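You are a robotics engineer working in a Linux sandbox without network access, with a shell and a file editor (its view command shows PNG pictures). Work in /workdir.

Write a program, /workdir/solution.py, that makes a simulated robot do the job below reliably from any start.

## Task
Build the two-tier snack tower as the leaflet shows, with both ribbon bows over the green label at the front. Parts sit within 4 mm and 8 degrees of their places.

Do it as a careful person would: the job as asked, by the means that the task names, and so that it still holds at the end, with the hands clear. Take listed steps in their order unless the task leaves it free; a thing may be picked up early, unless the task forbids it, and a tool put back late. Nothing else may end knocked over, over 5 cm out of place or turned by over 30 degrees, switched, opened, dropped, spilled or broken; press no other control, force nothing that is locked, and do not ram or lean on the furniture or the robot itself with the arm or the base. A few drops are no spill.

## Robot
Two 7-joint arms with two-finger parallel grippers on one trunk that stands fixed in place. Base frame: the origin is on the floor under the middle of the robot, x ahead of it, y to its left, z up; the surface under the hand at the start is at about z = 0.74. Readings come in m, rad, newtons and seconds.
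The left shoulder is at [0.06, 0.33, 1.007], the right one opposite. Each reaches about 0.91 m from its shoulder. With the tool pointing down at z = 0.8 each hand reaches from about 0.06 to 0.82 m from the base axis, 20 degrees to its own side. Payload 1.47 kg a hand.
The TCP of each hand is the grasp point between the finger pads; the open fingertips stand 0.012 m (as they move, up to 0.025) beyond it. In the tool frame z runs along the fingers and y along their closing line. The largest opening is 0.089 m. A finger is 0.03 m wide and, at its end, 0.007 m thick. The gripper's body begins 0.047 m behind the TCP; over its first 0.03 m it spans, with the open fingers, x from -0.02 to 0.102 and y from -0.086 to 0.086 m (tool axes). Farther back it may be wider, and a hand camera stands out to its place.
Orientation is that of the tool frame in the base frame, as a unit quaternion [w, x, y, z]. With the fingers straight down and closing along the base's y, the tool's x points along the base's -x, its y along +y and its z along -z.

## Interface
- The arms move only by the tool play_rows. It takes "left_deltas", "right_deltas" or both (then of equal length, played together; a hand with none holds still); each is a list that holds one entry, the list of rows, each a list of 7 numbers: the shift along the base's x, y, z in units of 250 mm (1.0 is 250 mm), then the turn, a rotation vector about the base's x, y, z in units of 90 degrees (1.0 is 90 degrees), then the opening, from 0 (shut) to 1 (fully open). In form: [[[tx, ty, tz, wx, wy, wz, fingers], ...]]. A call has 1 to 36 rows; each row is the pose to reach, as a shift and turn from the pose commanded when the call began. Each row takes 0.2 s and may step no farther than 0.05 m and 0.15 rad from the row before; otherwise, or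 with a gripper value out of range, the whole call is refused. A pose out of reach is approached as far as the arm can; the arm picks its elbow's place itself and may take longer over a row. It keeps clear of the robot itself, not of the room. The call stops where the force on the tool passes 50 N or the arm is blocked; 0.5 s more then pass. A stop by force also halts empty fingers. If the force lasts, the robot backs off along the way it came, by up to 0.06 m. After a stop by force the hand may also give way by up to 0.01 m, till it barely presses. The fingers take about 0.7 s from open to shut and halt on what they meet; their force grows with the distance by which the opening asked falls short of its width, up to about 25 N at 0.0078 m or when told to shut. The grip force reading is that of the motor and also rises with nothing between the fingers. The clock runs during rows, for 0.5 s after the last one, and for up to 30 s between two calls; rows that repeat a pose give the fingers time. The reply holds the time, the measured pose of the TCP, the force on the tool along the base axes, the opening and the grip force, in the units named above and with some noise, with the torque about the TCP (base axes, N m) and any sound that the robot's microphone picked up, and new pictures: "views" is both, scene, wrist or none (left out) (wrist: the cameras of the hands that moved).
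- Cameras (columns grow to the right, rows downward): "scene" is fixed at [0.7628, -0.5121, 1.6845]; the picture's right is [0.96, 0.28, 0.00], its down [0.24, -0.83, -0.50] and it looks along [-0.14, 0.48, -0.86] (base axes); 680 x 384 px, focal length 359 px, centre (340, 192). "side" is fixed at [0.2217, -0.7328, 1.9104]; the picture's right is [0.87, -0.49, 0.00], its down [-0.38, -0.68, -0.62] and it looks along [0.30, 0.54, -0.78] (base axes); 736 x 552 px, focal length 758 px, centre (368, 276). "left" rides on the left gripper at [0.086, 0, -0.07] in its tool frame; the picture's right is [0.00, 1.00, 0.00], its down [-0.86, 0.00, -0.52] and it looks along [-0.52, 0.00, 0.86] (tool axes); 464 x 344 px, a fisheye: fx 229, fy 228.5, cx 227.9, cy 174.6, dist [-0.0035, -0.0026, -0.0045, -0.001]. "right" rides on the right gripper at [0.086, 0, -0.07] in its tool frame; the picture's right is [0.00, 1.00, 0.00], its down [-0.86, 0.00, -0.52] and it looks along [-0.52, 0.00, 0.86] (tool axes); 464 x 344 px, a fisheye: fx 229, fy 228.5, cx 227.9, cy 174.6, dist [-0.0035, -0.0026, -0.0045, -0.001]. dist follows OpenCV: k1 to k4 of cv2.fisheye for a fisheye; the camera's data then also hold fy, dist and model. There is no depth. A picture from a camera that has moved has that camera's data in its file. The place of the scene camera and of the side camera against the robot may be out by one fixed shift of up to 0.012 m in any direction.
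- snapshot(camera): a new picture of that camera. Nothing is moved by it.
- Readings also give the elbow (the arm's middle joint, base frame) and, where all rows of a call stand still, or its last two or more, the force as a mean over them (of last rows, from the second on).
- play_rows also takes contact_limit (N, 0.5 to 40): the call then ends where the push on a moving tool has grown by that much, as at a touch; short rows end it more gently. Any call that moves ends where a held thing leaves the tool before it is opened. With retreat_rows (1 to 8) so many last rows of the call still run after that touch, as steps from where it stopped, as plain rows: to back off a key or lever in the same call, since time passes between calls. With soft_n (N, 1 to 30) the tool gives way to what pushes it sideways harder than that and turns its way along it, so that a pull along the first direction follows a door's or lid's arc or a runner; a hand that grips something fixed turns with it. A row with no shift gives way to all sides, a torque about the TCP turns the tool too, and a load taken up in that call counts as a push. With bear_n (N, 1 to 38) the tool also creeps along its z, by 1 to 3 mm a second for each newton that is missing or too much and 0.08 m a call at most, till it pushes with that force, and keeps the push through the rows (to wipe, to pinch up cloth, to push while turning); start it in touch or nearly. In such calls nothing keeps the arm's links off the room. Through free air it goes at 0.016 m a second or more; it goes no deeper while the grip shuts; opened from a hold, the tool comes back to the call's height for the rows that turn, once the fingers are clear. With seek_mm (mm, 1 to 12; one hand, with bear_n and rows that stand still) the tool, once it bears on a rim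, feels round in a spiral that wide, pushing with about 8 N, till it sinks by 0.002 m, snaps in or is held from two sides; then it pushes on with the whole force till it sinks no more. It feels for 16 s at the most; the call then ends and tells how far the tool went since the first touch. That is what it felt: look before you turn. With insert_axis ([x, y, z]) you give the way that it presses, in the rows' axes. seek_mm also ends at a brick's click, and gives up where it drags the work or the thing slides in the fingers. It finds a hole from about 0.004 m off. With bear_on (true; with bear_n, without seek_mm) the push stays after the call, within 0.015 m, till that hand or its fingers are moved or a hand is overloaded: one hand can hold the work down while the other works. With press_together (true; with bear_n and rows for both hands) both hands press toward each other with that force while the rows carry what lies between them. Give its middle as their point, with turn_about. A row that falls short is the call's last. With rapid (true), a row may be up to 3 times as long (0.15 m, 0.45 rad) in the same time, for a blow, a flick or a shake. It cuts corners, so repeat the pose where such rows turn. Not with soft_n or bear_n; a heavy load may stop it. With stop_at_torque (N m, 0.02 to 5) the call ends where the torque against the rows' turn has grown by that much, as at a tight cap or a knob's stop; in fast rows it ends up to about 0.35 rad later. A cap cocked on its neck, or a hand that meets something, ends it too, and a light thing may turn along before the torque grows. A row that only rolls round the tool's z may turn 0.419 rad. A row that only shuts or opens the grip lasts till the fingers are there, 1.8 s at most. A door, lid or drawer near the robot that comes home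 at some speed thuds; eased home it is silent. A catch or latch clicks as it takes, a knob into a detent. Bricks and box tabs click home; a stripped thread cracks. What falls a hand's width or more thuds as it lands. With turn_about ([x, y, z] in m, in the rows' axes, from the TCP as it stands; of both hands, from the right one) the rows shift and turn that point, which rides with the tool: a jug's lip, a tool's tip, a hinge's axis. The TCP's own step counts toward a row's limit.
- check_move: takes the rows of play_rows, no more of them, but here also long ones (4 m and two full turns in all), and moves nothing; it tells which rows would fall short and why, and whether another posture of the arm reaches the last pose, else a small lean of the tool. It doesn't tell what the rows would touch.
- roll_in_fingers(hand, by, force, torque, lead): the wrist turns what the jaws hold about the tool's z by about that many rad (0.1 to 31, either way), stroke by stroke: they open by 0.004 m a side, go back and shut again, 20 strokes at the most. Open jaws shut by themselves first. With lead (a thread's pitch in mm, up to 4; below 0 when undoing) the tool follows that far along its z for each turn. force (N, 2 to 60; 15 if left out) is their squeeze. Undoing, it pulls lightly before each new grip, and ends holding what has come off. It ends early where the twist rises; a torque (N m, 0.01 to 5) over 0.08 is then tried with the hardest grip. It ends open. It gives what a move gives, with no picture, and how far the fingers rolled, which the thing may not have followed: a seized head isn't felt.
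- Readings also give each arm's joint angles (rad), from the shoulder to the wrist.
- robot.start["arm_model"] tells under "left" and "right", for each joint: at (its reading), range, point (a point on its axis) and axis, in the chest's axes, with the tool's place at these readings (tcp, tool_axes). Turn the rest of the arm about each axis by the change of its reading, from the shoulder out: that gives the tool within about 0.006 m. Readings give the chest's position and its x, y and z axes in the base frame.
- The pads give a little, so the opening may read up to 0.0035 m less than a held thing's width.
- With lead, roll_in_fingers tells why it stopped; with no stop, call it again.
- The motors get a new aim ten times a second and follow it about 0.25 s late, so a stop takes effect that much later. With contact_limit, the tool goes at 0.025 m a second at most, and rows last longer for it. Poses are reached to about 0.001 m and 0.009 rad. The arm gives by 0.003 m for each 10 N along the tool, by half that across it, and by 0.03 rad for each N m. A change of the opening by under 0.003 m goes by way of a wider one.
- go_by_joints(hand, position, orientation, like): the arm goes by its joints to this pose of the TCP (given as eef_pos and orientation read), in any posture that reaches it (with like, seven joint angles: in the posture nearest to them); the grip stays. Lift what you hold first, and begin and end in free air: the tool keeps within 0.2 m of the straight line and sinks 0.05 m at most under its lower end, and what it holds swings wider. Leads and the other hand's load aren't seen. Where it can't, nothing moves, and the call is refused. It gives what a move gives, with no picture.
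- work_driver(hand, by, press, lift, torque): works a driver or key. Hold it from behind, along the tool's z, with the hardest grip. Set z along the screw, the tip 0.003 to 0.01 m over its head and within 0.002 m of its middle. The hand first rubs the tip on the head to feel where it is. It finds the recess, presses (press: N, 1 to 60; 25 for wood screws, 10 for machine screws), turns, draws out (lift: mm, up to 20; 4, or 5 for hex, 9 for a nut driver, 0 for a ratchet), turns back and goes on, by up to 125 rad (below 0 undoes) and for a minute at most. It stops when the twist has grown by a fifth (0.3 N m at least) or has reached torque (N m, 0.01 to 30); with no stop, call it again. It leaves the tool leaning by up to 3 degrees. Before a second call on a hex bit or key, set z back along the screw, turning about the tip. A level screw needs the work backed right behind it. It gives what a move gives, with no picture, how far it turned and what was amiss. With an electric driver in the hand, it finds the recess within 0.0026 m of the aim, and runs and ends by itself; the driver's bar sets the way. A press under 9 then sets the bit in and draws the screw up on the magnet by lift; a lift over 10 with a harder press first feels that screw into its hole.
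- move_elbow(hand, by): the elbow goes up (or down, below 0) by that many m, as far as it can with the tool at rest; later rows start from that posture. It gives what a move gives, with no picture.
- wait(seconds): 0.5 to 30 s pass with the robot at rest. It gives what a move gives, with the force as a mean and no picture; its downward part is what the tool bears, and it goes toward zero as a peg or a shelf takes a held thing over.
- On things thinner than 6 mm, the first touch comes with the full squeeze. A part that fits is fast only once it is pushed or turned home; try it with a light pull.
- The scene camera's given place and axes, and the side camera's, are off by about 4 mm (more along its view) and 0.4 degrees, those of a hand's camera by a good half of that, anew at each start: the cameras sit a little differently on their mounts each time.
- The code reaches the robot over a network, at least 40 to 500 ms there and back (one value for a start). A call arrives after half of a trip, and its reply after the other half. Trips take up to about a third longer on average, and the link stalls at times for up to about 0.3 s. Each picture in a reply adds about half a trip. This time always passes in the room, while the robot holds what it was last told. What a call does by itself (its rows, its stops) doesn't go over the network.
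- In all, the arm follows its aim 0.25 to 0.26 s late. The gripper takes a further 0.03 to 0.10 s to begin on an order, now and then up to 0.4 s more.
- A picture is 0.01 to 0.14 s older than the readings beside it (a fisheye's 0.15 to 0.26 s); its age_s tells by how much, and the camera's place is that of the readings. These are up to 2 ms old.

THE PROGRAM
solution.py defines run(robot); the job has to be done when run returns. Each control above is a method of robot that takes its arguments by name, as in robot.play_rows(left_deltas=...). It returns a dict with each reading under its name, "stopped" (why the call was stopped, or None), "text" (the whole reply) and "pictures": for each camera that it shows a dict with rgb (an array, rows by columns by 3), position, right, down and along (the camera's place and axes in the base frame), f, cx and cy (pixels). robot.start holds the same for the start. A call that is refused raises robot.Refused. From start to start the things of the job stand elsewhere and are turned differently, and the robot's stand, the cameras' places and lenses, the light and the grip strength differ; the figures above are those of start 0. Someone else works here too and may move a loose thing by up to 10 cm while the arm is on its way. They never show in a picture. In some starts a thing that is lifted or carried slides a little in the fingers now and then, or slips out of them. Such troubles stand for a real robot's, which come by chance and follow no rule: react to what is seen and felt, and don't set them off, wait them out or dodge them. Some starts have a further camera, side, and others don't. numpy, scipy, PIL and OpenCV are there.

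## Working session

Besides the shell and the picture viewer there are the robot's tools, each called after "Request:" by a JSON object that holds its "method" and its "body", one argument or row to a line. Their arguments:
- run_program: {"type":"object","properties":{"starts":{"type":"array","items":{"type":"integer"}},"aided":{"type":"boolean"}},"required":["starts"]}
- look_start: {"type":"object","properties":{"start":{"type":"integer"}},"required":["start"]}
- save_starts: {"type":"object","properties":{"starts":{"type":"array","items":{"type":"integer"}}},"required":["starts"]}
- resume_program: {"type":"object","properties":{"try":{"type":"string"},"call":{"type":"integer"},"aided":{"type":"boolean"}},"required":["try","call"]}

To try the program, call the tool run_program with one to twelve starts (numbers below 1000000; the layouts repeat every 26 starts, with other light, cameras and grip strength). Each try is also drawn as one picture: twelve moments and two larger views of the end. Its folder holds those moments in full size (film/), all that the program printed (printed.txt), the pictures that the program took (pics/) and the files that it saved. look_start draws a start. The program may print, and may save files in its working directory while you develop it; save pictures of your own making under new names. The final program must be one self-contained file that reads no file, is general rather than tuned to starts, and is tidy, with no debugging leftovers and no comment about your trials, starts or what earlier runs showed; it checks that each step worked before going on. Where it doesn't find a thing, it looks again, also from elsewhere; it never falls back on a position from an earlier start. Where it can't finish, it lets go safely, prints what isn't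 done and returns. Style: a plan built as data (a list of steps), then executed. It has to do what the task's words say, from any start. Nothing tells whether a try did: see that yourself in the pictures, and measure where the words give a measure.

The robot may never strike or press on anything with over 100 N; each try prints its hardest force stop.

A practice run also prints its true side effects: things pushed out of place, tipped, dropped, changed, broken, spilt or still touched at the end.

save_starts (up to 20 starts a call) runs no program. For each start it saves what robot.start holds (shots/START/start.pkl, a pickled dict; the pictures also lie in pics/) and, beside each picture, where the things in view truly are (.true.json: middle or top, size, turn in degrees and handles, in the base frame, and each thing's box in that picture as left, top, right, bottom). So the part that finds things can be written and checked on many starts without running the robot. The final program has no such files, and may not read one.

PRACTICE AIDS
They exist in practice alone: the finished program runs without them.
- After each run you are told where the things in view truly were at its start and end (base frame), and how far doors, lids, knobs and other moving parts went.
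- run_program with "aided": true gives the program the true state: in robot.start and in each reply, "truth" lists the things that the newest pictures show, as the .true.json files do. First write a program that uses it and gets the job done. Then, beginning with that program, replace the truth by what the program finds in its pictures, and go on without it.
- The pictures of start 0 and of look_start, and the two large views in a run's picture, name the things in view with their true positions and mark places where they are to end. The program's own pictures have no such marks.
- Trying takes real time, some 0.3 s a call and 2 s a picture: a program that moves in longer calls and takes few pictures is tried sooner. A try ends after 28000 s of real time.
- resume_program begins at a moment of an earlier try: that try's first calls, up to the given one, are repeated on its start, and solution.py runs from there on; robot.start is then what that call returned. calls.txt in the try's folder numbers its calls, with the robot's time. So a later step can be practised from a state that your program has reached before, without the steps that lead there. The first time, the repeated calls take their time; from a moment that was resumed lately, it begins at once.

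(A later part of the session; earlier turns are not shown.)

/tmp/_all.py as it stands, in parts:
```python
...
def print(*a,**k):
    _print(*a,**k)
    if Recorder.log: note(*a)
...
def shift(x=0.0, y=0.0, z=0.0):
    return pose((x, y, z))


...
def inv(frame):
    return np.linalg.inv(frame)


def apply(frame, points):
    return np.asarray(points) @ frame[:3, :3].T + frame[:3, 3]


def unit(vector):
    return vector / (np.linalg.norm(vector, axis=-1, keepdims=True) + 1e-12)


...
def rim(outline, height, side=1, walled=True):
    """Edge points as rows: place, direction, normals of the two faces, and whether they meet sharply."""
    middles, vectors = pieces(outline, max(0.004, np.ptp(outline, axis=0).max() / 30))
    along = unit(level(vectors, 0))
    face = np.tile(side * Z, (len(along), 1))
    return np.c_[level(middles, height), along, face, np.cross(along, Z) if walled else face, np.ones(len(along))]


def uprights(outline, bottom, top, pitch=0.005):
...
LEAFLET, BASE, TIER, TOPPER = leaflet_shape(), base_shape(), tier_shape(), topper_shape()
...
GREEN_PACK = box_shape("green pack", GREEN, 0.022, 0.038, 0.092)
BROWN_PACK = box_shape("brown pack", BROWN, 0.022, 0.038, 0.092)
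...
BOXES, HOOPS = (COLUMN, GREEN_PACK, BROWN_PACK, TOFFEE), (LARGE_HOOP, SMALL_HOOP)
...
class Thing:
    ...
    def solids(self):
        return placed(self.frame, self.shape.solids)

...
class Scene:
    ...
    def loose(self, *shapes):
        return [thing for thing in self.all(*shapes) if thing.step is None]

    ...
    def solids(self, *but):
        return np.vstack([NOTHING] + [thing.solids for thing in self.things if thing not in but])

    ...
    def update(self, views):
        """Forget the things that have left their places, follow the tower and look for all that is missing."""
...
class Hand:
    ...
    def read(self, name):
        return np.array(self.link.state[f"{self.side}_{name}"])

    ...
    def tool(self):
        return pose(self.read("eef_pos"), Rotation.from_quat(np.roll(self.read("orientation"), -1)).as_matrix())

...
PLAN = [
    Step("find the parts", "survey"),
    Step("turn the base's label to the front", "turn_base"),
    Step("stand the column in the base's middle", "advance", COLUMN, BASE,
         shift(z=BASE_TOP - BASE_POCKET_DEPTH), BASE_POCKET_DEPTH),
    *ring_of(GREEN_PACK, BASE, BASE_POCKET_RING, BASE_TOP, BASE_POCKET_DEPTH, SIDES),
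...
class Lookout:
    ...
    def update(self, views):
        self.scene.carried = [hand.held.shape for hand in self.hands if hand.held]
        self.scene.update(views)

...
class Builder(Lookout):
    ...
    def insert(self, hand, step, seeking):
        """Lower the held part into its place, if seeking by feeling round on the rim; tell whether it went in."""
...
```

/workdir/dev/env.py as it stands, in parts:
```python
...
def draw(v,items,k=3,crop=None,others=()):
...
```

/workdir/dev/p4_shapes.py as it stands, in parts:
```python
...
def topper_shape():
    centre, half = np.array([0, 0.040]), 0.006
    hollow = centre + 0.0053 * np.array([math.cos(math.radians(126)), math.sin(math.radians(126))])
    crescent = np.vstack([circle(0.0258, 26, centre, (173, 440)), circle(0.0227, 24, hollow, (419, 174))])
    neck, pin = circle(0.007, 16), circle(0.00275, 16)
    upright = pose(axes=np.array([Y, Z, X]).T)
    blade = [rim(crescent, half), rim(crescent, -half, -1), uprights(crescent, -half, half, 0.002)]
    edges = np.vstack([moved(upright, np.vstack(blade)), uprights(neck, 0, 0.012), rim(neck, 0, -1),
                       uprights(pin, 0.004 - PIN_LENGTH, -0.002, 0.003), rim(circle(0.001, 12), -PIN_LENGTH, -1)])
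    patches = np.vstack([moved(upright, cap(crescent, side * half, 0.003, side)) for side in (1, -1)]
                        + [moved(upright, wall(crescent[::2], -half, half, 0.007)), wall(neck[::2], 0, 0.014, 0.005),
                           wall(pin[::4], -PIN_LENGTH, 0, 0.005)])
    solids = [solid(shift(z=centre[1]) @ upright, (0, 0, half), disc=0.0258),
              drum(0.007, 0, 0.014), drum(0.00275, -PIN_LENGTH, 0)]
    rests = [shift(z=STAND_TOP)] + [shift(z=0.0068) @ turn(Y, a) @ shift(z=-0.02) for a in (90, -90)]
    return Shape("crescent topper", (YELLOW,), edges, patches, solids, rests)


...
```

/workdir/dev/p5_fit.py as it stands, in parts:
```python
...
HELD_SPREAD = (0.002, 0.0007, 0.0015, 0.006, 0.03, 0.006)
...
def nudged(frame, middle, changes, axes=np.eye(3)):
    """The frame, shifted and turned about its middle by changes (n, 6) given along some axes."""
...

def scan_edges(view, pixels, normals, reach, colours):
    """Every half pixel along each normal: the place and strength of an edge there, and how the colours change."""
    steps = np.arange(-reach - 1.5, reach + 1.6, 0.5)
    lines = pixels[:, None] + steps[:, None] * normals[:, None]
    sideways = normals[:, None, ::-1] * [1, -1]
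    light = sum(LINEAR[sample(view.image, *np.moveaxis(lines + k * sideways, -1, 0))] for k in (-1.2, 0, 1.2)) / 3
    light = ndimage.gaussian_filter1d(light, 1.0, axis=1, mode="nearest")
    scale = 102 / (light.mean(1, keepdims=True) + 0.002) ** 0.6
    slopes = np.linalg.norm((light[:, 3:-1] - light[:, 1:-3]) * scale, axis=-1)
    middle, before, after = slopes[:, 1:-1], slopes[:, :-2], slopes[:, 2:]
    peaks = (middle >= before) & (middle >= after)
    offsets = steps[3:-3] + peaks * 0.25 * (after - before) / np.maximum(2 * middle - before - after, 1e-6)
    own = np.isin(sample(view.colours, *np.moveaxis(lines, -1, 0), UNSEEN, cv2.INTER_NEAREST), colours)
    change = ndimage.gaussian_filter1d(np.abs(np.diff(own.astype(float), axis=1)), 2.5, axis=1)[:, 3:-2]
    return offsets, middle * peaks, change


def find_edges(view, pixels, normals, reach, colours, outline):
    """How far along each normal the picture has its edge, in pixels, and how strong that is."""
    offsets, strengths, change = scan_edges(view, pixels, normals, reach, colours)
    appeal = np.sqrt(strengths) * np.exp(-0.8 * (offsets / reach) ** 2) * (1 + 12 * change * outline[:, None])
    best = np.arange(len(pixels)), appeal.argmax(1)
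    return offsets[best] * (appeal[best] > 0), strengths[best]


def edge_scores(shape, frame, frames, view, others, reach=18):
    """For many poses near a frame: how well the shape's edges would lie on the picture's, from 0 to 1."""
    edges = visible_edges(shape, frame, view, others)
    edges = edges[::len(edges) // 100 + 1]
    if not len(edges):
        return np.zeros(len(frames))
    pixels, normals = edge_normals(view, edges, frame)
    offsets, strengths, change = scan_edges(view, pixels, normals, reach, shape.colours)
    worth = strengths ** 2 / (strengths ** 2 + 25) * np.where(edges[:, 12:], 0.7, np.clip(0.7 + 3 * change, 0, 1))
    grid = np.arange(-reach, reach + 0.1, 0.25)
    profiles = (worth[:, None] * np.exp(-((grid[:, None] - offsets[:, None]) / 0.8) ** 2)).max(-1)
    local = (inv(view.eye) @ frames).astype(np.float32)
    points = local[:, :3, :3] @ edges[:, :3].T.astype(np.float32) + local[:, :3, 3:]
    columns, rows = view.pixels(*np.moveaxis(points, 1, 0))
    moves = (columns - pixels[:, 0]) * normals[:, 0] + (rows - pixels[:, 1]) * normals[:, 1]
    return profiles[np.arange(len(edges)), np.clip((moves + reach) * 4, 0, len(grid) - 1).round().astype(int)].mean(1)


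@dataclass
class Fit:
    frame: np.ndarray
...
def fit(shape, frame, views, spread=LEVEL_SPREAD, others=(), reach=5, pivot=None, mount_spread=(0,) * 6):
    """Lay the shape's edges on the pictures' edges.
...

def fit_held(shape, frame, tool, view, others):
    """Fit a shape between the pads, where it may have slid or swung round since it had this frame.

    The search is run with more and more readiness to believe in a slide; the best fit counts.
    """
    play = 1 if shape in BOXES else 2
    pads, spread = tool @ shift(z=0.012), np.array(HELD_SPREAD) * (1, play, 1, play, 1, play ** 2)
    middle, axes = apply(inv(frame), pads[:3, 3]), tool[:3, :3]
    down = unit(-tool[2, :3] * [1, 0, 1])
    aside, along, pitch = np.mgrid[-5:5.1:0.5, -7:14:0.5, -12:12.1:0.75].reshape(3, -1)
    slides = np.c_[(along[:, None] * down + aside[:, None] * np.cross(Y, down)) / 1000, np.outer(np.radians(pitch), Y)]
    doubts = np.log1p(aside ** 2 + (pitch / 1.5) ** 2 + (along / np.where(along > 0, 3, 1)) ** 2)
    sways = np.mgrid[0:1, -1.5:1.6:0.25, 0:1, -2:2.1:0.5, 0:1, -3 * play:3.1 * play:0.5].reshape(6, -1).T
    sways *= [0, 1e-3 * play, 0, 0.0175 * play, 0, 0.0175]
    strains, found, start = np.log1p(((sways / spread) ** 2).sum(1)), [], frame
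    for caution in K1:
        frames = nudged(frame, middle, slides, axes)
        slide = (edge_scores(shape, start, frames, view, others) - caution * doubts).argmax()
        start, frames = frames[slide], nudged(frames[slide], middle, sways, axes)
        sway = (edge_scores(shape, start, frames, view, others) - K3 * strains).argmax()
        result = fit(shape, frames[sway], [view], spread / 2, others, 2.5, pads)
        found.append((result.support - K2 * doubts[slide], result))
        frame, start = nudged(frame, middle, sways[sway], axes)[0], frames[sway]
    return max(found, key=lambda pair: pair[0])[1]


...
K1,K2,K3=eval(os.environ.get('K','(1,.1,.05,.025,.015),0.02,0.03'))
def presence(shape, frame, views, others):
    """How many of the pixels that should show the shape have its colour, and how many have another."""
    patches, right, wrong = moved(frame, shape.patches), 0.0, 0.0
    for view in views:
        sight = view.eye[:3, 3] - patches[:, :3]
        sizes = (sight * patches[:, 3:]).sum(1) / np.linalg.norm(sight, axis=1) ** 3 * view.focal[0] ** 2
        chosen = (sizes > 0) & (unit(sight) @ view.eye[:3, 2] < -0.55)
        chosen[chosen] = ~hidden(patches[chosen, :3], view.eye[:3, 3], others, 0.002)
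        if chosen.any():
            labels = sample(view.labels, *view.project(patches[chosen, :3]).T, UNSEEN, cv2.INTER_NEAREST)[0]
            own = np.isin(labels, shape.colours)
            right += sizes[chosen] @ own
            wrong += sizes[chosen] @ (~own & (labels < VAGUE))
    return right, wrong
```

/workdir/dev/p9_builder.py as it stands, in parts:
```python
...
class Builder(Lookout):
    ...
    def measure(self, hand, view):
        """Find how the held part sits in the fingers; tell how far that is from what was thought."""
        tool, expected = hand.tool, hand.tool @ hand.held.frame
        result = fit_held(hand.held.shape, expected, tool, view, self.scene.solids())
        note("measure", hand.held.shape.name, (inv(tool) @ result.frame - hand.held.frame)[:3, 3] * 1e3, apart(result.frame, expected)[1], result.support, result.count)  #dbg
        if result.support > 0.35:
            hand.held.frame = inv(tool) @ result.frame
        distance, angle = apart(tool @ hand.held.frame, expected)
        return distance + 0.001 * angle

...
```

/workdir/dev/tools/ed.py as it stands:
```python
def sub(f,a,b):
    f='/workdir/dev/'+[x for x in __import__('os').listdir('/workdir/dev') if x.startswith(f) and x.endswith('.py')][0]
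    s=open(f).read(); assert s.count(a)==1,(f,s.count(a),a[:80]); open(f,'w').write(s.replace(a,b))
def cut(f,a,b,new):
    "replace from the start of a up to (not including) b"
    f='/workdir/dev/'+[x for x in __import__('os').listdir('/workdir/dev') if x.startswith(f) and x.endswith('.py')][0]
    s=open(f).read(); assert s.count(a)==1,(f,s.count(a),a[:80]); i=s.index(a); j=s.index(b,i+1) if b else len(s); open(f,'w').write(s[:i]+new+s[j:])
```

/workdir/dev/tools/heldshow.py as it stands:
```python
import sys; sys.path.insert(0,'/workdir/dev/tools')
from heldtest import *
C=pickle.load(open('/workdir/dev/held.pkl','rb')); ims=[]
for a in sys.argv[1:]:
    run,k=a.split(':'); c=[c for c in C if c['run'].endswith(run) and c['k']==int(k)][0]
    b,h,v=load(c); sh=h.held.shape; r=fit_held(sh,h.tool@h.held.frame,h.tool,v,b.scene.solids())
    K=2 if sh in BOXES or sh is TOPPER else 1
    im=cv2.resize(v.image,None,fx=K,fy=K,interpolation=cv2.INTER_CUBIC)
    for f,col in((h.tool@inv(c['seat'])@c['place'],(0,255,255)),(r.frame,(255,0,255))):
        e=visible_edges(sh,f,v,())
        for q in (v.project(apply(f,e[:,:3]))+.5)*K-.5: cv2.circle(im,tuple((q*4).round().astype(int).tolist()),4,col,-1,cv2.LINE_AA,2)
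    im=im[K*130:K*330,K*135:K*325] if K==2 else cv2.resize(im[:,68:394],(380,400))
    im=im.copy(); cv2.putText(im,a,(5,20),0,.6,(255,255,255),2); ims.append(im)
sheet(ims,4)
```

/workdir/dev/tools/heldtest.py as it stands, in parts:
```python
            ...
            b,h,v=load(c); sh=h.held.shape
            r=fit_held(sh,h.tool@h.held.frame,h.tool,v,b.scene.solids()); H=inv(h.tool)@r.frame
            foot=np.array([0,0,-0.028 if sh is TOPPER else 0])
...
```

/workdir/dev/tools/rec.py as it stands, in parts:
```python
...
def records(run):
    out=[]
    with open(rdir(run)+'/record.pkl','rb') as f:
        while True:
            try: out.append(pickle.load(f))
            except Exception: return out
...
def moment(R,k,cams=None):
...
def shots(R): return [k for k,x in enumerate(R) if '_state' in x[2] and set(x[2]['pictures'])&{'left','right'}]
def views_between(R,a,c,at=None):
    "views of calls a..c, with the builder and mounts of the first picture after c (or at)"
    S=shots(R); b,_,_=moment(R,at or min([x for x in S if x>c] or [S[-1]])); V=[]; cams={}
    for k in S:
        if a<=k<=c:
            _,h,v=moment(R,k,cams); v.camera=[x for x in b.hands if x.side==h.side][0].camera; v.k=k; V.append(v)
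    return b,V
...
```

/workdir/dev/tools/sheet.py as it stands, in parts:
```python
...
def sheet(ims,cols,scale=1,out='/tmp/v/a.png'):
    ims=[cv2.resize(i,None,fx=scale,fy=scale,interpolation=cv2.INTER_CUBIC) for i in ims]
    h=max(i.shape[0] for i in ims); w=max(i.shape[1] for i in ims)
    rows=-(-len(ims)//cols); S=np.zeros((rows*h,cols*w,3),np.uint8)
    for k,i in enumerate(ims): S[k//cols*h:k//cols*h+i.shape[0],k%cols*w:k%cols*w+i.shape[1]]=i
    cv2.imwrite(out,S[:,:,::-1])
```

```bash
cd /workdir/dev; cp p5_fit.py old/p5_grid.py; python3 - <<'E'
import sys; sys.path.insert(0,'tools')
from ed import *
cut('p5','def fit_held(','def presence(','''def fit_held(shape, frame, tool, view, others, rng=np.random.default_rng(0)):
    """Fit a shape between the pads, where it may have slid or swung round since it had this frame."""
    play = 1 if shape in BOXES else 2
    pads, spread = tool @ shift(z=0.012), np.array(HELD_SPREAD) * (1, play, 1, play, 1, play ** 2)
    middle, axes = apply(inv(frame), pads[:3, 3]), tool[:3, :3]
    down = np.r_[unit(-tool[2, :3] * [1, 0, 1]), 0, 0, 0]

    def merit(result):
        move = inv(pads) @ result.frame @ inv(frame) @ pads
        change = np.r_[move[:3, 3], Rotation.from_matrix(move[:3, :3]).as_rotvec()]
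        return result.support - K1 * np.log1p((((change - 0.6 * max(change @ down, 0) * down) / spread) ** 2).sum())

    best, centre = fit(shape, frame, [view], spread, others, 4, pads), frame
    for scale, slide in K2:
        changes = rng.normal(size=(K3, 6)) * spread * scale * (1, 0.5, 1, 0.5, 1, 0.5) + np.outer(rng.uniform(-slide / 2, slide, K3), down)
        results = [fit(shape, start, [view], spread, others, 4, pads) for start in nudged(centre, middle, changes, axes)]
        best = max([best, *results], key=merit)
        centre = best.frame
    return best


import os
K1,K2,K3=eval(os.environ.get('K','0.03,((1,.004),(2,.012),(1,.003)),25'))
''')
E
time (python3 tools/heldtest.py all > /tmp/h1.txt &  K='0.06,((1,.004),(2,.012),(1,.003)),25' python3 tools/heldtest.py all > /tmp/h2.txt; wait); cut -c1-150 /tmp/h1.txt; echo; tail -8 /tmp/h2.txt
```

```text
015_start26 71 green pack prior [ 1.6 -0.8 -7.8] fit [-1.4  0.1  1.1] 0.94 52
015_start26 98 green pack prior [ 3.4  0.5 -6.1] fit [1.3 1.  0.5] 0.92 52
015_start26 125 green pack prior [-0.2 -0.2  0.7] fit [-0.5  0.1  2.7] 0.88 49
015_start26 146 green pack prior [-1.2  0.1  3.2] fit [ 0.2  0.2 -0.4] 1.0 51
015_start26 164 brown pack prior [ 1.4  0.7 -3.6] fit [-0.4  1.3 -0.1] 0.98 43
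015_start26 181 brown pack prior [  0.8   0.2 -11.8] fit [ 0.3 -0.  -4.6] 0.98 45
015_start26 203 brown pack prior [ 0.4  0.6 -3.5] fit [-0.4  0.4 -0.4] 0.91 43
015_start26 240 brown pack prior [ 1.8 -0.5 -3.4] fit [ 0.4  0.1 -0.1] 0.9 42
015_start26 258 large hoop prior [ 3.6  3.3 -6.3] fit [-1.2 -0.1  0.6] 0.95 151
015_start26 279 upper tier prior [-0.   1.  -0.1] fit [ 0.8  2.3 -0.1] 0.99 141
015_start26 299 toffee bar prior [ 1.4 -0.2 -3.4] fit [-0.5  0.1  0.6] 1.0 46
015_start26 394 small hoop prior [-0.3  0.4 -1.4] fit [-0.9 -2.5  1.7] 0.91 208
015_start26 441 crescent topper prior [ 1.4 -0.9 -0.9] fit [1.6 0.  0.1] 0.72 119
015_start35 154 green pack prior [0.  0.2 0.3] fit [-1.2 -0.4  2.5] 0.98 52
015_start35 355 brown pack prior [-3.8 -1.5  0.2] fit [-4.1 -1.2  1.5] 0.91 43
015_start35 476 toffee bar prior [-0.1  0.9 -3.9] fit [-0.1  0.5 -4.4] 0.92 39
015_start35 515 crescent topper prior [-0.2 -0.3 -0.2] fit [-0.5  0.2  0.7] 0.77 64
015_start31 120 green pack prior [-1.6  0.4 -4.5] fit [-0.8  0.4 -5. ] 1.0 51
016_start30 191 green pack prior [-0.8  0.3 -3.1] fit [-1.   0.   0.9] 0.98 43
016_start34 68 green pack prior [0.1 0.1 0.1] fit [-0.5  0.1  2.6] 0.98 52
016_start34 111 green pack prior [-1.  -0.4 -0.4] fit [-2.2  0.2  2.6] 1.0 50
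016_start44 94 green pack prior [0.8 0.4 0.1] fit [-1.  -0.   3.2] 1.0 52
016_start44 398 toffee bar prior [0.7 0.4 0.3] fit [-0.6  0.6  2.9] 0.93 41
016_start44 458 crescent topper prior [-0.2 -0.3 -0.8] fit [ 0.2 -0.6  3.1] 0.79 52
016_start45 411 large hoop prior [ 2.1  3.8 -2.2] fit [-0.7  0.4  1.1] 0.94 151
016_start45 626 crescent topper prior [ 0.4  1.2 -0.3] fit [ 2.1 -0.9 -0.9] 0.76 67
016_start55 49 card column prior [-1.2  0.2 -8.6] fit [-1.3  0.8 -2.3] 0.94 69
016_start55 112 green pack prior [-0.3  0.3 -2.6] fit [-0.6  0.4 -1.4] 0.98 52
016_start55 603 toffee bar prior [-0.2 -2.2 -7.2] fit [ 0.4 -2.9 -2.1] 0.9 40
016_start55 625 toffee bar prior [-2.   1.5 -8.8] fit [-1.2  1.1 -0.1] 1.0 44
016_start55 688 crescent topper prior [-0.6 -0.6 -0.6] fit [-0.2 -0.4  1. ] 0.72 69
card column 10 mabs [0.48 0.35 0.82 0.95] mean [-0.41  0.18 -0.06  0.95] sd [0.49 0.43 1.11 0.03]
green pack 38 mabs [0.58 0.41 1.16 0.96] mean [-0.24  0.11  0.56  0.96] sd [0.74 0.49 1.45 0.03]
brown pack 31 mabs [0.47 0.45 0.69 0.95] mean [-0.28  0.11  0.33  0.95] sd [0.85 0.55 0.99 0.03]
large hoop 7 mabs [0.54 0.34 0.74 0.93] mean [-0.41 -0.23  0.63  0.93] sd [0.48 0.28 0.55 0.01]
upper tier 7 mabs [0.82 0.75 0.53 0.99] mean [ 0.29  0.73 -0.44  0.99] sd [0.87 0.7  0.49 0.01]
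toffee bar 24 mabs [0.61 0.56 1.18 0.95] mean [-0.05  0.16  0.39  0.95] sd [0.7  0.8  1.47 0.05]
small hoop 6 mabs [0.58 0.95 1.08 0.93] mean [ 0.19 -0.41 -0.52  0.93] sd [0.6  1.19 1.01 0.02]
crescent topper 5 mabs [0.94 0.42 1.16 0.75] mean [ 0.65 -0.33  0.8   0.75] sd [1.04 0.39 1.31 0.03]

card column 10 mabs [0.43 0.36 0.79 0.95] mean [-0.36  0.19 -0.13  0.95] sd [0.46 0.43 1.08 0.02]
green pack 38 mabs [0.56 0.41 1.01 0.95] mean [-0.21  0.12  0.47  0.95] sd [0.72 0.49 1.36 0.03]
brown pack 31 mabs [0.46 0.45 0.64 0.94] mean [-0.27  0.13  0.29  0.94] sd [0.75 0.55 0.97 0.04]
large hoop 7 mabs [0.47 0.31 0.77 0.92] mean [-0.25 -0.2   0.66  0.92] sd [0.53 0.27 0.55 0.02]
upper tier 7 mabs [0.82 0.75 0.53 0.99] mean [ 0.29  0.73 -0.44  0.99] sd [0.87 0.7  0.49 0.01]
toffee bar 24 mabs [0.62 0.58 1.26 0.94] mean [0.02 0.17 0.22 0.94] sd [0.73 0.82 1.64 0.05]
small hoop 6 mabs [0.59 0.95 1.08 0.93] mean [ 0.18 -0.41 -0.52  0.93] sd [0.62 1.19 1.01 0.02]
crescent topper 5 mabs [1.1  0.42 0.66 0.74] mean [ 0.8  -0.31  0.3   0.74] sd [1.1  0.39 0.65 0.02]
real	1m39.667s
user	3m16.418s
sys	0m0.723s
```

```bash
cd /workdir/dev; python3 - <<'E'
import sys; sys.path.insert(0,'tools')
from ed import *
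cut('p5','def fit_held(','def presence(','''def fit_held(shape, frame, tool, view, others, rng):
    """Fit a shape between the pads, where it may have slid or swung round since it had this frame."""
    play = 1 if shape in BOXES else 2
    pads, spread = tool @ shift(z=0.012), np.array(HELD_SPREAD) * (1, play, 1, play, 1, play ** 2)
    down = np.r_[unit(-tool[2, :3] * [1, 0, 1]), 0, 0, 0]

    def merit(result):
        move = inv(pads) @ result.frame @ inv(frame) @ pads
        change = np.r_[move[:3, 3], Rotation.from_matrix(move[:3, :3]).as_rotvec()]
        change -= 0.6 * max(change @ down, 0) * down
        return result.support - 0.055 * np.log1p(((change / spread) ** 2).sum())

    best = Fit(frame, 0, 0)
    for count, scale, slide in ((1, 0, 0), (20, 1, 0.004), (30, 2, 0.012), (20, 1, 0.003)):
        changes = rng.normal(size=(count, 6)) * spread * scale * np.tile((1, 0.5), 3)
        changes += np.outer(rng.uniform(-slide / 2, slide, count), down)
        starts = nudged(best.frame, apply(inv(best.frame), pads[:3, 3]), changes, tool[:3, :3])
        best = max([best, *(fit(shape, start, [view], spread, others, 4, pads) for start in starts)], key=merit)
    return best


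''')
cut('p5','def edge_scores(','@dataclass\nclass Fit','')
cut('p5','def scan_edges(','    steps = np.arange(-reach','''def find_edges(view, pixels, normals, reach, colours, outline):
    """How far along each normal the picture has its edge, in pixels, and how strong that is."""
''')
cut('p5','    return offsets, middle * peaks, change','    appeal =','    strengths = middle * peaks\n')
sub('p9','fit_held(hand.held.shape, expected, tool, view, self.scene.solids())','fit_held(hand.held.shape, expected, tool, view, self.scene.solids(), self.scene.rng)')
for f in ('tools/heldtest.py','tools/heldshow.py'):
    s=open(f).read().replace('b.scene.solids())','b.scene.solids(),b.scene.rng)'); open(f,'w').write(s)
E
grep -n "def find_edges" -A22 p5_fit.py
cat > /tmp/t34.py <<'E'
import sys; sys.path.insert(0,'/workdir/dev/tools')
from rec import *
ims=[]
R=records('016_start30'); H=moment(R,557)[1].held.frame@shift(z=-.002)
for run,c in (('016_start30',557),('016_start30',567),('016_start30',600),('016_start44',458),('016_start55',688),('016_start45',626),('015_start35',515),('015_start26',441)):
    R=records(run); b,h,v=moment(R,c); h.held.frame=H if '30' in run else h.held.frame@shift(z=-.002)
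    F=h.tool@h.held.frame; r=fit_held(TOPPER,F,h.tool,v,b.scene.solids(),b.scene.rng); pads=h.tool@shift(z=.012); D=inv(pads)@r.frame@inv(F)@pads
    print(run,c,round(r.support,2),r.count,(D[:3,3]*1e3).round(1),np.degrees(Rotation.from_matrix(D[:3,:3]).as_rotvec()).round(1),'tip',(apply(inv(h.tool)@r.frame,(0,0,-.028))-apply(h.held.frame,(0,0,-.028))).round(4)*1e3)
    im=draw(v,[(TOPPER,r.frame)],3); ims.append(im[3*160:3*330,3*168:3*288])
sheet(ims,4)
E
python3 /tmp/t34.py
```

```text
102:def find_edges(view, pixels, normals, reach, colours, outline):
103-    """How far along each normal the picture has its edge, in pixels, and how strong that is."""
104-    steps = np.arange(-reach - 1.5, reach + 1.6, 0.5)
105-    lines = pixels[:, None] + steps[:, None] * normals[:, None]
106-    sideways = normals[:, None, ::-1] * [1, -1]
107-    light = sum(LINEAR[sample(view.image, *np.moveaxis(lines + k * sideways, -1, 0))] for k in (-1.2, 0, 1.2)) / 3
108-    light = ndimage.gaussian_filter1d(light, 1.0, axis=1, mode="nearest")
109-    scale = 102 / (light.mean(1, keepdims=True) + 0.002) ** 0.6
110-    slopes = np.linalg.norm((light[:, 3:-1] - light[:, 1:-3]) * scale, axis=-1)
111-    middle, before, after = slopes[:, 1:-1], slopes[:, :-2], slopes[:, 2:]
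112-    peaks = (middle >= before) & (middle >= after)
113-    offsets = steps[3:-3] + peaks * 0.25 * (after - before) / np.maximum(2 * middle - before - after, 1e-6)
114-    own = np.isin(sample(view.colours, *np.moveaxis(lines, -1, 0), UNSEEN, cv2.INTER_NEAREST), colours)
115-    change = ndimage.gaussian_filter1d(np.abs(np.diff(own.astype(float), axis=1)), 2.5, axis=1)[:, 3:-2]
116-    strengths = middle * peaks
117-    appeal = np.sqrt(strengths) * np.exp(-0.8 * (offsets / reach) ** 2) * (1 + 12 * change * outline[:, None])
118-    best = np.arange(len(pixels)), appeal.argmax(1)
119-    return offsets[best] * (appeal[best] > 0), strengths[best]
120-
121-
122-@dataclass
123-class Fit:
124-    frame: np.ndarray
016_start30 557 0.58 64 [0.3 0.5 4.5] [ 0.2 -0.7 -2. ] tip [-0.3  0.4  4.5]
016_start30 567 0.62 66 [-0.9  0.8  6.4] [ 0.2 -0.4 -2. ] tip [-1.2  0.7  6.4]
016_start30 600 0.64 53 [0.7 0.2 3.2] [-0.7 -0.9 -0.5] tip [-0.1  0.8  3.2]
016_start44 458 0.76 59 [-0.1 -0.4  1.5] [-0.4  2.5  0.2] tip [ 2.  -0.1  1.5]
016_start55 688 0.7 70 [0.6 1.3 0.2] [ 1.3  0.8 -0.3] tip [1.2 0.3 0.2]
016_start45 626 0.76 67 [ 1.1 -0.9 -1.1] [1.5 1.3 0.2] tip [ 2.1 -2.1 -1.1]
015_start35 515 0.77 65 [-0.8  1.2 -0.2] [1.  1.1 2. ] tip [ 0.2  0.4 -0.2]
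015_start26 441 0.72 120 [-1.3  1.4  1. ] [0.4 1.5 0. ] tip [0.5 0.8 1. ]
```

View /tmp/v/a.png

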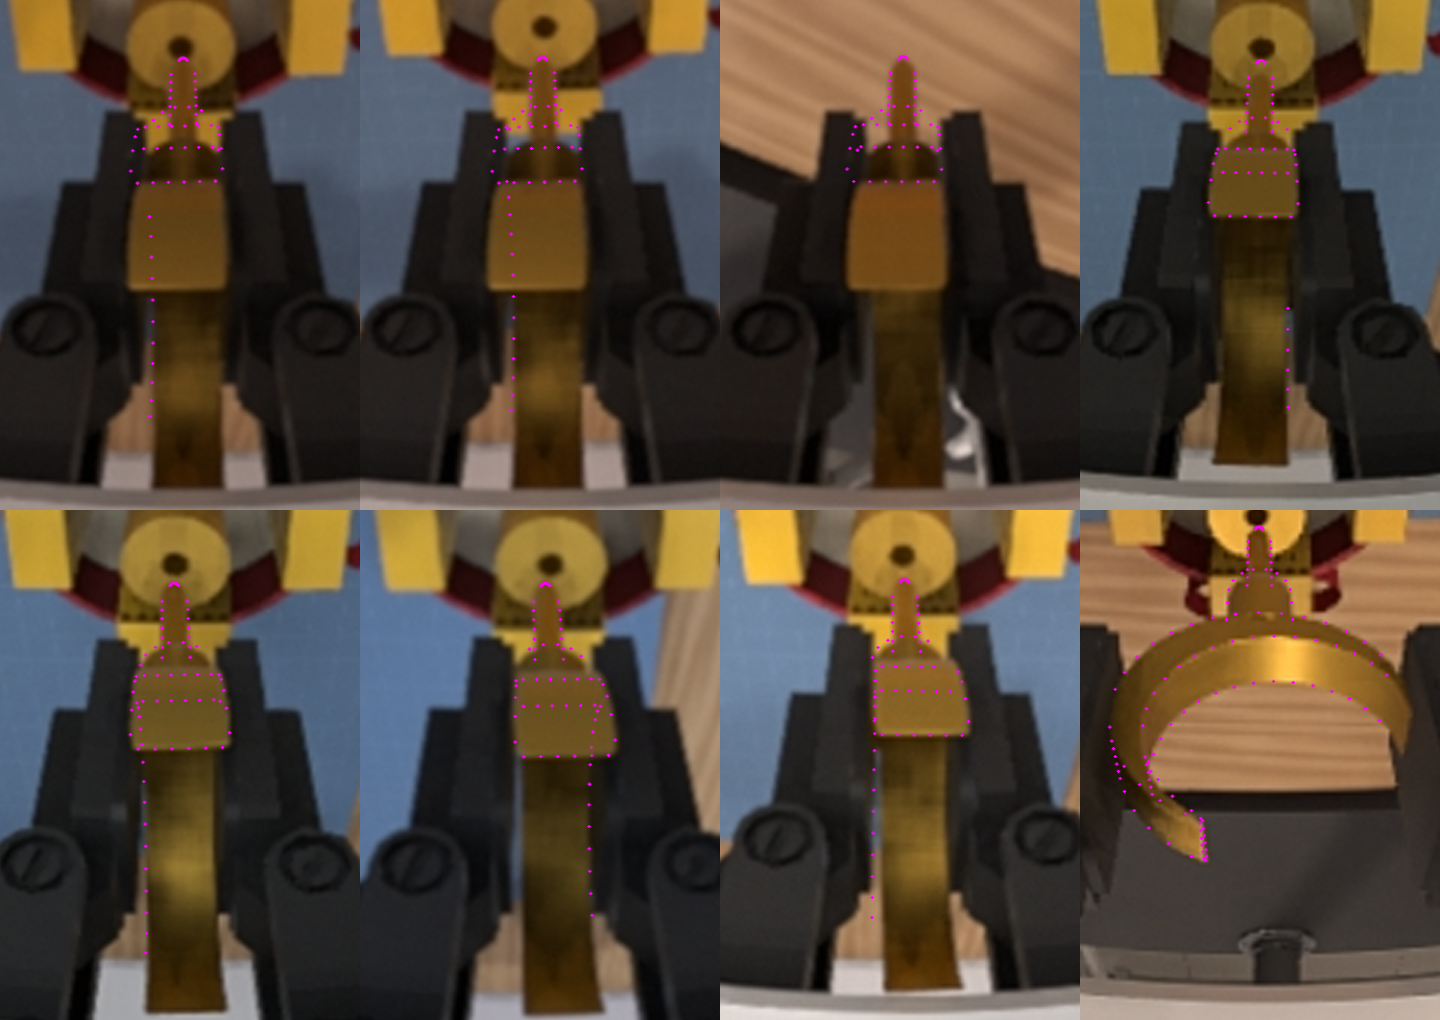

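```bash
cd /workdir/dev; python3 - <<'E'
import sys; sys.path.insert(0,'tools')
from ed import *
sub('p4','''    blade = [rim(crescent, half), rim(crescent, -half, -1), uprights(crescent, -half, half, 0.002)]
''','''    across = uprights(crescent, -half, half, 0.002)
    blade = [rim(crescent, half), rim(crescent, -half, -1), across[np.linalg.norm(across[:, :2] - centre, axis=1) > 0.025]]
''')
E
cat > /tmp/t35.py <<'E'
import sys; sys.path.insert(0,'/workdir/dev/tools')
from rec import *
ims=[]; rng=np.random.default_rng(0)
R=records('016_start30'); H=moment(R,557)[1].held.frame@shift(z=-.002)
print(TOPPER.edges.shape)
for run,c in (('016_start30',557),('016_start30',567),('016_start30',600),('016_start44',458)):
    R=records(run); b,h,v=moment(R,c); h.held.frame=H if '30' in run else h.held.frame@shift(z=-.002)
    F=h.tool@h.held.frame;  pads=h.tool@shift(z=.012); mid=apply(inv(F),pads[:3,3]); sp=np.array([.004,.0005,.004,.01,.15,.02])
    res=[fit(TOPPER,f,[v],sp,b.scene.solids(),4,pads) for f in nudged(F,mid,rng.normal(size=(400,6))*sp,h.tool[:3,:3])]
    res.sort(key=lambda r:-r.support)
    for r in res[:3]:
        D=inv(pads)@r.frame@inv(F)@pads
        print(run,c,round(r.support,2),r.count,(D[:3,3]*1e3).round(1),np.degrees(Rotation.from_matrix(D[:3,:3]).as_rotvec()).round(1),'tip',(apply(inv(h.tool)@r.frame,(0,0,-.028))-apply(h.held.frame,(0,0,-.028))).round(4)*1e3)
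    im=draw(v,[(TOPPER,res[0].frame)],3); ims.append(im[3*160:3*330,3*168:3*288])
sheet(ims,4)
E
python3 /tmp/t35.py
```

```text
(446, 13)
016_start30 557 0.77 44 [-5.8  0.4  4. ] [-0.1 15.6 -0.8] tip [7.2 0.3 2.3]
016_start30 557 0.76 46 [-6.5  0.5  4.8] [ 0.  16.  -0.5] tip [6.8 0.4 3.1]
016_start30 557 0.75 44 [-5.5  0.3  3.7] [-0.  15.5 -0.6] tip [7.4 0.3 2. ]
016_start30 567 0.79 47 [-0.6  0.2 -4.4] [-0.5  7.7  0.4] tip [ 5.9  0.6 -4.8]
016_start30 567 0.78 58 [-1.3  0.8 -3.4] [ 0.1  8.1 -1.9] tip [ 5.5  0.7 -3.9]
016_start30 567 0.76 46 [-1.4  0.1 -3.6] [-0.5  8.2  0.3] tip [ 5.5  0.6 -4. ]
016_start30 600 0.73 56 [-2.4  0.8 -2.3] [-0.  11.4 -1.6] tip [ 7.1  0.6 -3.2]
016_start30 600 0.73 48 [-3.1  0.7 -1.4] [-0.  11.8 -1.2] tip [ 6.8  0.6 -2.4]
016_start30 600 0.72 57 [-2.4  0.8 -2.4] [ 0.1 11.4 -1.4] tip [ 7.1  0.6 -3.2]
016_start44 458 0.87 52 [-2.  -0.4  3.8] [-0.4  3.  -0.1] tip [ 0.6 -0.   3.8]
016_start44 458 0.85 48 [-1.4 -0.3  3.1] [-0.3  2.8 -0.4] tip [ 1.  -0.   3.1]
016_start44 458 0.85 48 [-0.9 -0.3  2.5] [-0.1  2.7 -0.3] tip [ 1.4 -0.2  2.5]
```

View /tmp/v/a.png

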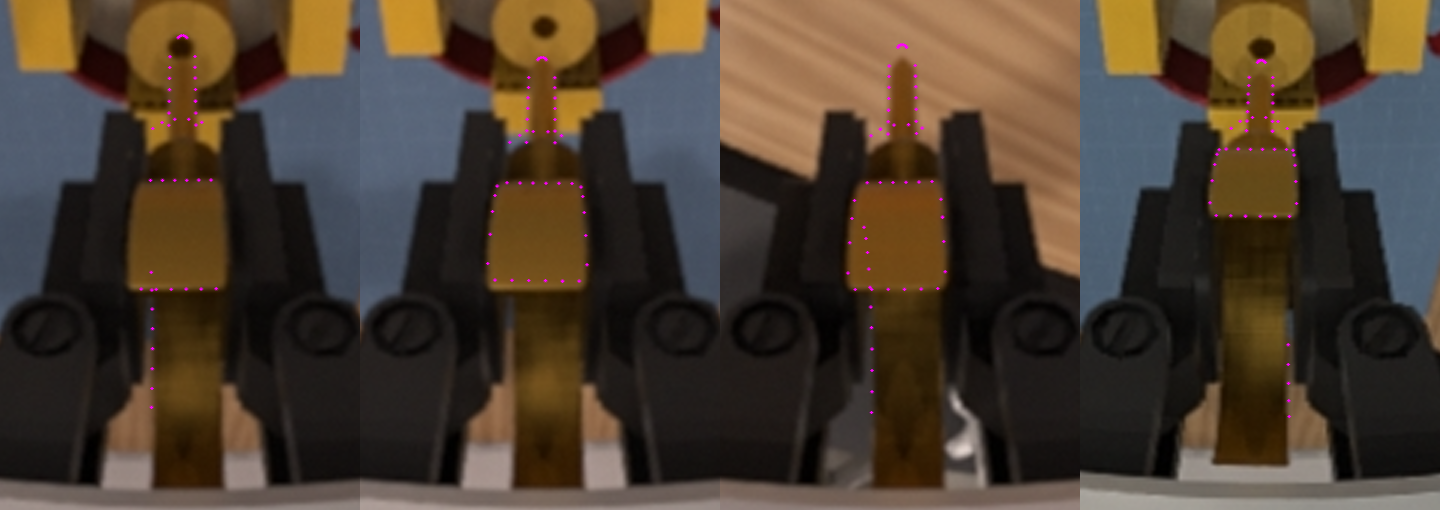

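```bash
cd /workdir/dev; sed -n 1,12p p2_robot.py; sed -n 45,133p p2_robot.py; cat > /tmp/t36.py <<'E'
import sys; sys.path.insert(0,'/workdir/dev/tools')
from rec import *
for run,c,sh in (('016_start57',186,GREEN_PACK),('016_start34',269,BROWN_PACK)):
    R=records(run); c=max(s for s in shots(R) if s<=c); 
    for k in range(c,c+12):
        if k in shots(R):
            b,h,v=moment(R,k)
            if b.scene.loose(sh): break
    else:
        b,V=views_between(R,c-9,c); b.update(V)
    pickle.dump((b.scene.mat,[(t.shape.name,t.frame,t.step and PLAN.index(t.step)) for t in b.scene.things]),open(f'/tmp/{run}.pkl','wb'))
    print(run,'mat',b.scene.mat[:3,3])
    for t in b.scene.things:
        if not t.step: print('  ',t.shape.name,t.middle,t.frame[:3,2].round(2),t.frame[:3,0].round(2))
E
python3 /tmp/t36.py | cut -c1-150
```

```text
# ---------------------------------------------------------------- the robot's shape

FULL_OPENING = 0.089
FINGER_HALF = 0.016
UPPER_ARM = np.array([0.0525, 0.0, 0.293])
FOREARM = np.array([-0.0775, 0.0, 0.3425])
WRIST = np.array([-0.076, 0.0, 0.2468])
POINTING_DOWN = turn(X, 180)
LENS = pose((0.0862, 0, -0.0708), np.array([[0, 1, 0], [-0.8556, 0, -0.5176], [-0.5176, 0, 0.8556]]).T)
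POLE = solid(shift(-0.05, 0, 1.3), (0, 0, 0.6), disc=0.05)
HOUSING = [
    block((-0.031, 0.031), (-0.053, 0.053), (-0.090, -0.045)),
class Arm:
    """Kinematics of one arm."""

    def __init__(self, start, side):
        model = start["arm_model"][side]
        self.shoulder = np.array(start["chest position"]) + model["point"][0]
        self.signs = np.where(np.arange(7) % 2, 1.0, np.sign(model["axis"][0][2]))
        self.low, self.high = np.array(model["range"]).T
        self.foot = solid(pose(self.shoulder - 0.1 * Z), (0, 0, 0.18), disc=0.095)

    def forward(self, joints):
        """Tool poses and the solids of the links at joint angles (n, 7)."""
        q = np.asarray(joints) * self.signs
        upper = about(2, q[:, 0]) @ about(1, q[:, 1]) @ about(2, q[:, 2])
        fore = upper @ about(1, q[:, 3])
        hand = fore @ about(2, q[:, 4]) @ about(1, q[:, 5])
        elbow = self.shoulder + upper @ UPPER_ARM
        wrist = elbow + fore @ FOREARM
        tools = np.tile(np.eye(4), (len(q), 1, 1))
        tools[:, :3, :3], tools[:, :3, 3] = hand @ about(2, q[:, 6] + np.pi), wrist + hand @ WRIST
        bend = elbow + fore @ (FOREARM * X)
        links = [rods(np.broadcast_to(self.shoulder, elbow.shape), elbow, 0.08),
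                 rods(elbow, bend, 0.08), rods(bend, wrist - 0.03 * fore[..., 2], 0.055),
                 rods(wrist - 0.035 * hand[..., 1], wrist + 0.035 * hand[..., 1], 0.055),
                 rods(wrist, wrist + hand @ (WRIST * [1, 0, 0.12]), 0.048)]
        return tools, np.stack(links, 1)

    def agility(self, joints):
        """For postures (n, 7): the least that the tool moves for a radian of the joints; zero at a singularity."""
        tools = self.forward((joints[:, None] + 1e-4 * np.eye(8, 7)).reshape(-1, 7))[0].reshape(-1, 8, 4, 4)
        changes = (tools[:, :7, :3] - tools[:, 7:, :3]) * [0.21, 0.21, 0.21, 1] / 1e-4
        return np.linalg.svd(changes.reshape(-1, 7, 12), compute_uv=False)[:, 5]

    def postures(self, tools, last):
        """The postures, and their costs, that reach tool poses (n, 4, 4) at last-joint angles (n, k)."""
        hand = tools[:, None, :3, :3] @ about(2, -last - np.pi)
        line = tools[:, None, :3, 3] - hand @ WRIST - self.shoulder
        length = np.linalg.norm(line, axis=-1)
        a, b = np.linalg.norm(UPPER_ARM), np.linalg.norm(FOREARM)
        fold = np.arccos(np.clip((length ** 2 - a * a - b * b) / (2 * a * b), -1, 1))
        elbow = fold + math.atan2(UPPER_ARM[0], UPPER_ARM[2]) - math.atan2(FOREARM[0], FOREARM[2])
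        seen = unit(about(1, -elbow) @ UPPER_ARM + FOREARM)
        line, pivot = unit(line), hand[..., 1]
        slant = (line * pivot).sum(-1)
        first = unit(pivot - slant[..., None] * line)
        cosine = -seen[..., 2] * slant / (seen[..., 0] * np.sqrt(1 - slant ** 2) + 1e-12)
        found, costs = [], []
        for sign in (1, -1):
            sine = sign * np.sqrt(np.clip(1 - cosine ** 2, 0, 1))
            across = np.clip(cosine, -1, 1)[..., None] * first + sine[..., None] * np.cross(line, first)
            z = seen[..., 2:] * line + seen[..., :1] * across
            x = seen[..., :1] * line - seen[..., 2:] * across
            fore = np.stack([x, np.cross(z, x), z], -1)
            upper, rest = fore @ about(1, -elbow), fore.swapaxes(-1, -2) @ hand
            lean = np.where(upper[..., 2, 0] > 0, -1.0, 1.0)
            q = np.stack([np.arctan2(lean * upper[..., 1, 2], lean * upper[..., 0, 2]),
                          lean * np.arccos(np.clip(upper[..., 2, 2], -1, 1)),
                          np.arctan2(lean * upper[..., 2, 1], -lean * upper[..., 2, 0]), elbow,
                          np.arctan2(-rest[..., 0, 1], rest[..., 1, 1]),
                          np.arctan2(-rest[..., 2, 0], rest[..., 2, 2]),
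                          last], -1) * self.signs
            level = unit(np.cross(Z, line))
            swivel = np.arccos(np.clip((fore[..., 1] * level).sum(-1), -1, 1))
            valid = ((np.abs(cosine) <= 1) & (length < a + b - 0.002) & (length > 0.2) & (swivel < 1.0)
                     & (q > self.low + 0.1).all(-1) & (q < self.high - 0.1).all(-1))
            cost = (4 * swivel ** 2 + 0.3 * q[..., 2] ** 2 + 0.15 * q[..., 4] ** 2
                    + 2 * np.clip(1 - np.abs(q[..., 5]) / 0.4, 0, 1) + (q[..., 5] < 0) * (1.2 + 0.5 * np.abs(q[..., 4]))
                    + 3 * np.clip(1 - (a + b - length) / 0.02, 0, 1) + 4 * np.clip((0.28 - length) / 0.08, 0, 1)
                    + 3 * np.clip(np.abs(q[..., 6]) - 2.5, 0, 1))
            found.append(q)
            costs.append(np.where(valid, cost, np.inf))
        return np.concatenate(found, 1), np.concatenate(costs, 1)

    def solve(self, tools, near=None):
        """The easiest posture for each tool pose, close to `near` if given; inf cost if there is none."""
        tools = np.asarray(tools).reshape(-1, 4, 4)
        rows, middle = np.arange(len(tools)), np.zeros((len(tools), 1))
        for samples in (np.linspace(-2.9, 2.9, 81), np.linspace(-0.07, 0.07, 29)):
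            q, cost = self.postures(tools, middle + samples)
            score = cost
            if near is not None:
                change = np.abs(q - np.reshape(near, (-1, 1, 7)))[..., 3:]
                cost = np.where(change.max(-1) < 1.3, cost, np.inf)
                score = cost + 3 * (change ** 2).sum(-1)
            best = score.argmin(1)
            middle = q[rows, best, 6:] * self.signs[6]
        return q[rows, best], cost[rows, best]


[184] follow base [ 0.15 -0.2   0.  ] 0.038 1 28
[184] search green pack [0.9137 0.2949 0.751 ] 4532 0.66 0.77
[184] flip green pack [0.9137 0.2949 0.751 ] -46.9
016_start57 mat [0.6148 0.036  0.74  ]
   leaflet [0.8655 0.0409 0.8775] [0. 0. 1.] [1. 0. 0.]
   upper tier [ 0.69   -0.1489  0.815 ] [0. 0. 1.] [-0. -1.  0.]
   large hoop [ 0.589  -0.2799  0.762 ] [0. 0. 1.] [ 0.14 -0.99  0.  ]
   small hoop [ 0.5866 -0.2867  0.762 ] [0. 0. 1.] [ 0.98 -0.21  0.  ]
   brown pack [0.4868 0.2774 0.795 ] [0. 0. 1.] [-0.99  0.12  0.  ]
   brown pack [0.6168 0.5303 0.786 ] [0. 0. 1.] [0.99 0.17 0.  ]
   brown pack [0.7989 0.3999 0.786 ] [0. 0. 1.] [-0.87  0.49  0.  ]
   brown pack [0.5655 0.5397 0.786 ] [-0. -0.  1.] [-1.    0.03 -0.  ]
   toffee bar [0.6696 0.1889 0.784 ] [0. 0. 1.] [0.56 0.83 0.  ]
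   toffee bar [0.7536 0.1182 0.784 ] [ 0. -0.  1.] [ 0.87  0.49 -0.  ]
   toffee bar [0.6666 0.5392 0.775 ] [-0.  0.  1.] [-0.96  0.27 -0.  ]
   toffee bar [0.4927 0.3407 0.784 ] [0. 0. 1.] [-0.99  0.15  0.  ]
   crescent topper [ 0.7349 -0.301   0.8029] [0.01 0.05 1.  ] [ 1.    0.01 -0.01]
   topper's stand [ 0.7347 -0.302   0.767 ] [0. 0. 1.] [1.   0.01 0.  ]
   base [0.5191 0.0777 0.781 ] [-0.  0.  1.] [1.   0.01 0.  ]
   green pack [0.9137 0.2949 0.751 ] [ 1.    0.06 -0.  ] [-0. -0. -1.]
[269] follow base [ 2.02 -1.85  0.  ] 1.27 0.647 51
[269] search brown pack [0.8018 0.5082 0.751 ] 7661 0.9 0.71
016_start34 mat [ 0.668 -0.01   0.74 ]
   leaflet [ 0.9156 -0.01    0.8775] [0. 0. 1.] [1. 0. 0.]
   base [ 0.6454 -0.0097  0.781 ] [0. 0. 1.] [1.   0.01 0.  ]
   upper tier [ 0.7398 -0.1996  0.815 ] [0. 0. 1.] [-0.  1.  0.]
   large hoop [ 0.6309 -0.3395  0.762 ] [0. 0. 1.] [1. 0. 0.]
   small hoop [ 0.6361 -0.3391  0.762 ] [0. 0. 1.] [1. 0. 0.]
   toffee bar [0.549  0.1381 0.784 ] [0. 0. 1.] [ 0.97 -0.25  0.  ]
   toffee bar [0.4571 0.0882 0.748 ] [-1.   -0.07  0.  ] [-0. -0. -1.]
   toffee bar [0.7835 0.0401 0.784 ] [0. 0. 1.] [ 0.46 -0.89  0.  ]
   toffee bar [0.5477 0.238  0.784 ] [ 0. -0.  1.] [-0.89  0.46  0.  ]
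   crescent topper [ 0.7845 -0.3514  0.8029] [0.01 0.04 1.  ] [ 1.    0.01 -0.01]
   topper's stand [ 0.7843 -0.3521  0.767 ] [0. 0. 1.] [1.   0.01 0.  ]
   brown pack [0.8018 0.5082 0.751 ] [ 0.03  1.   -0.  ] [-0. -0. -1.]
```

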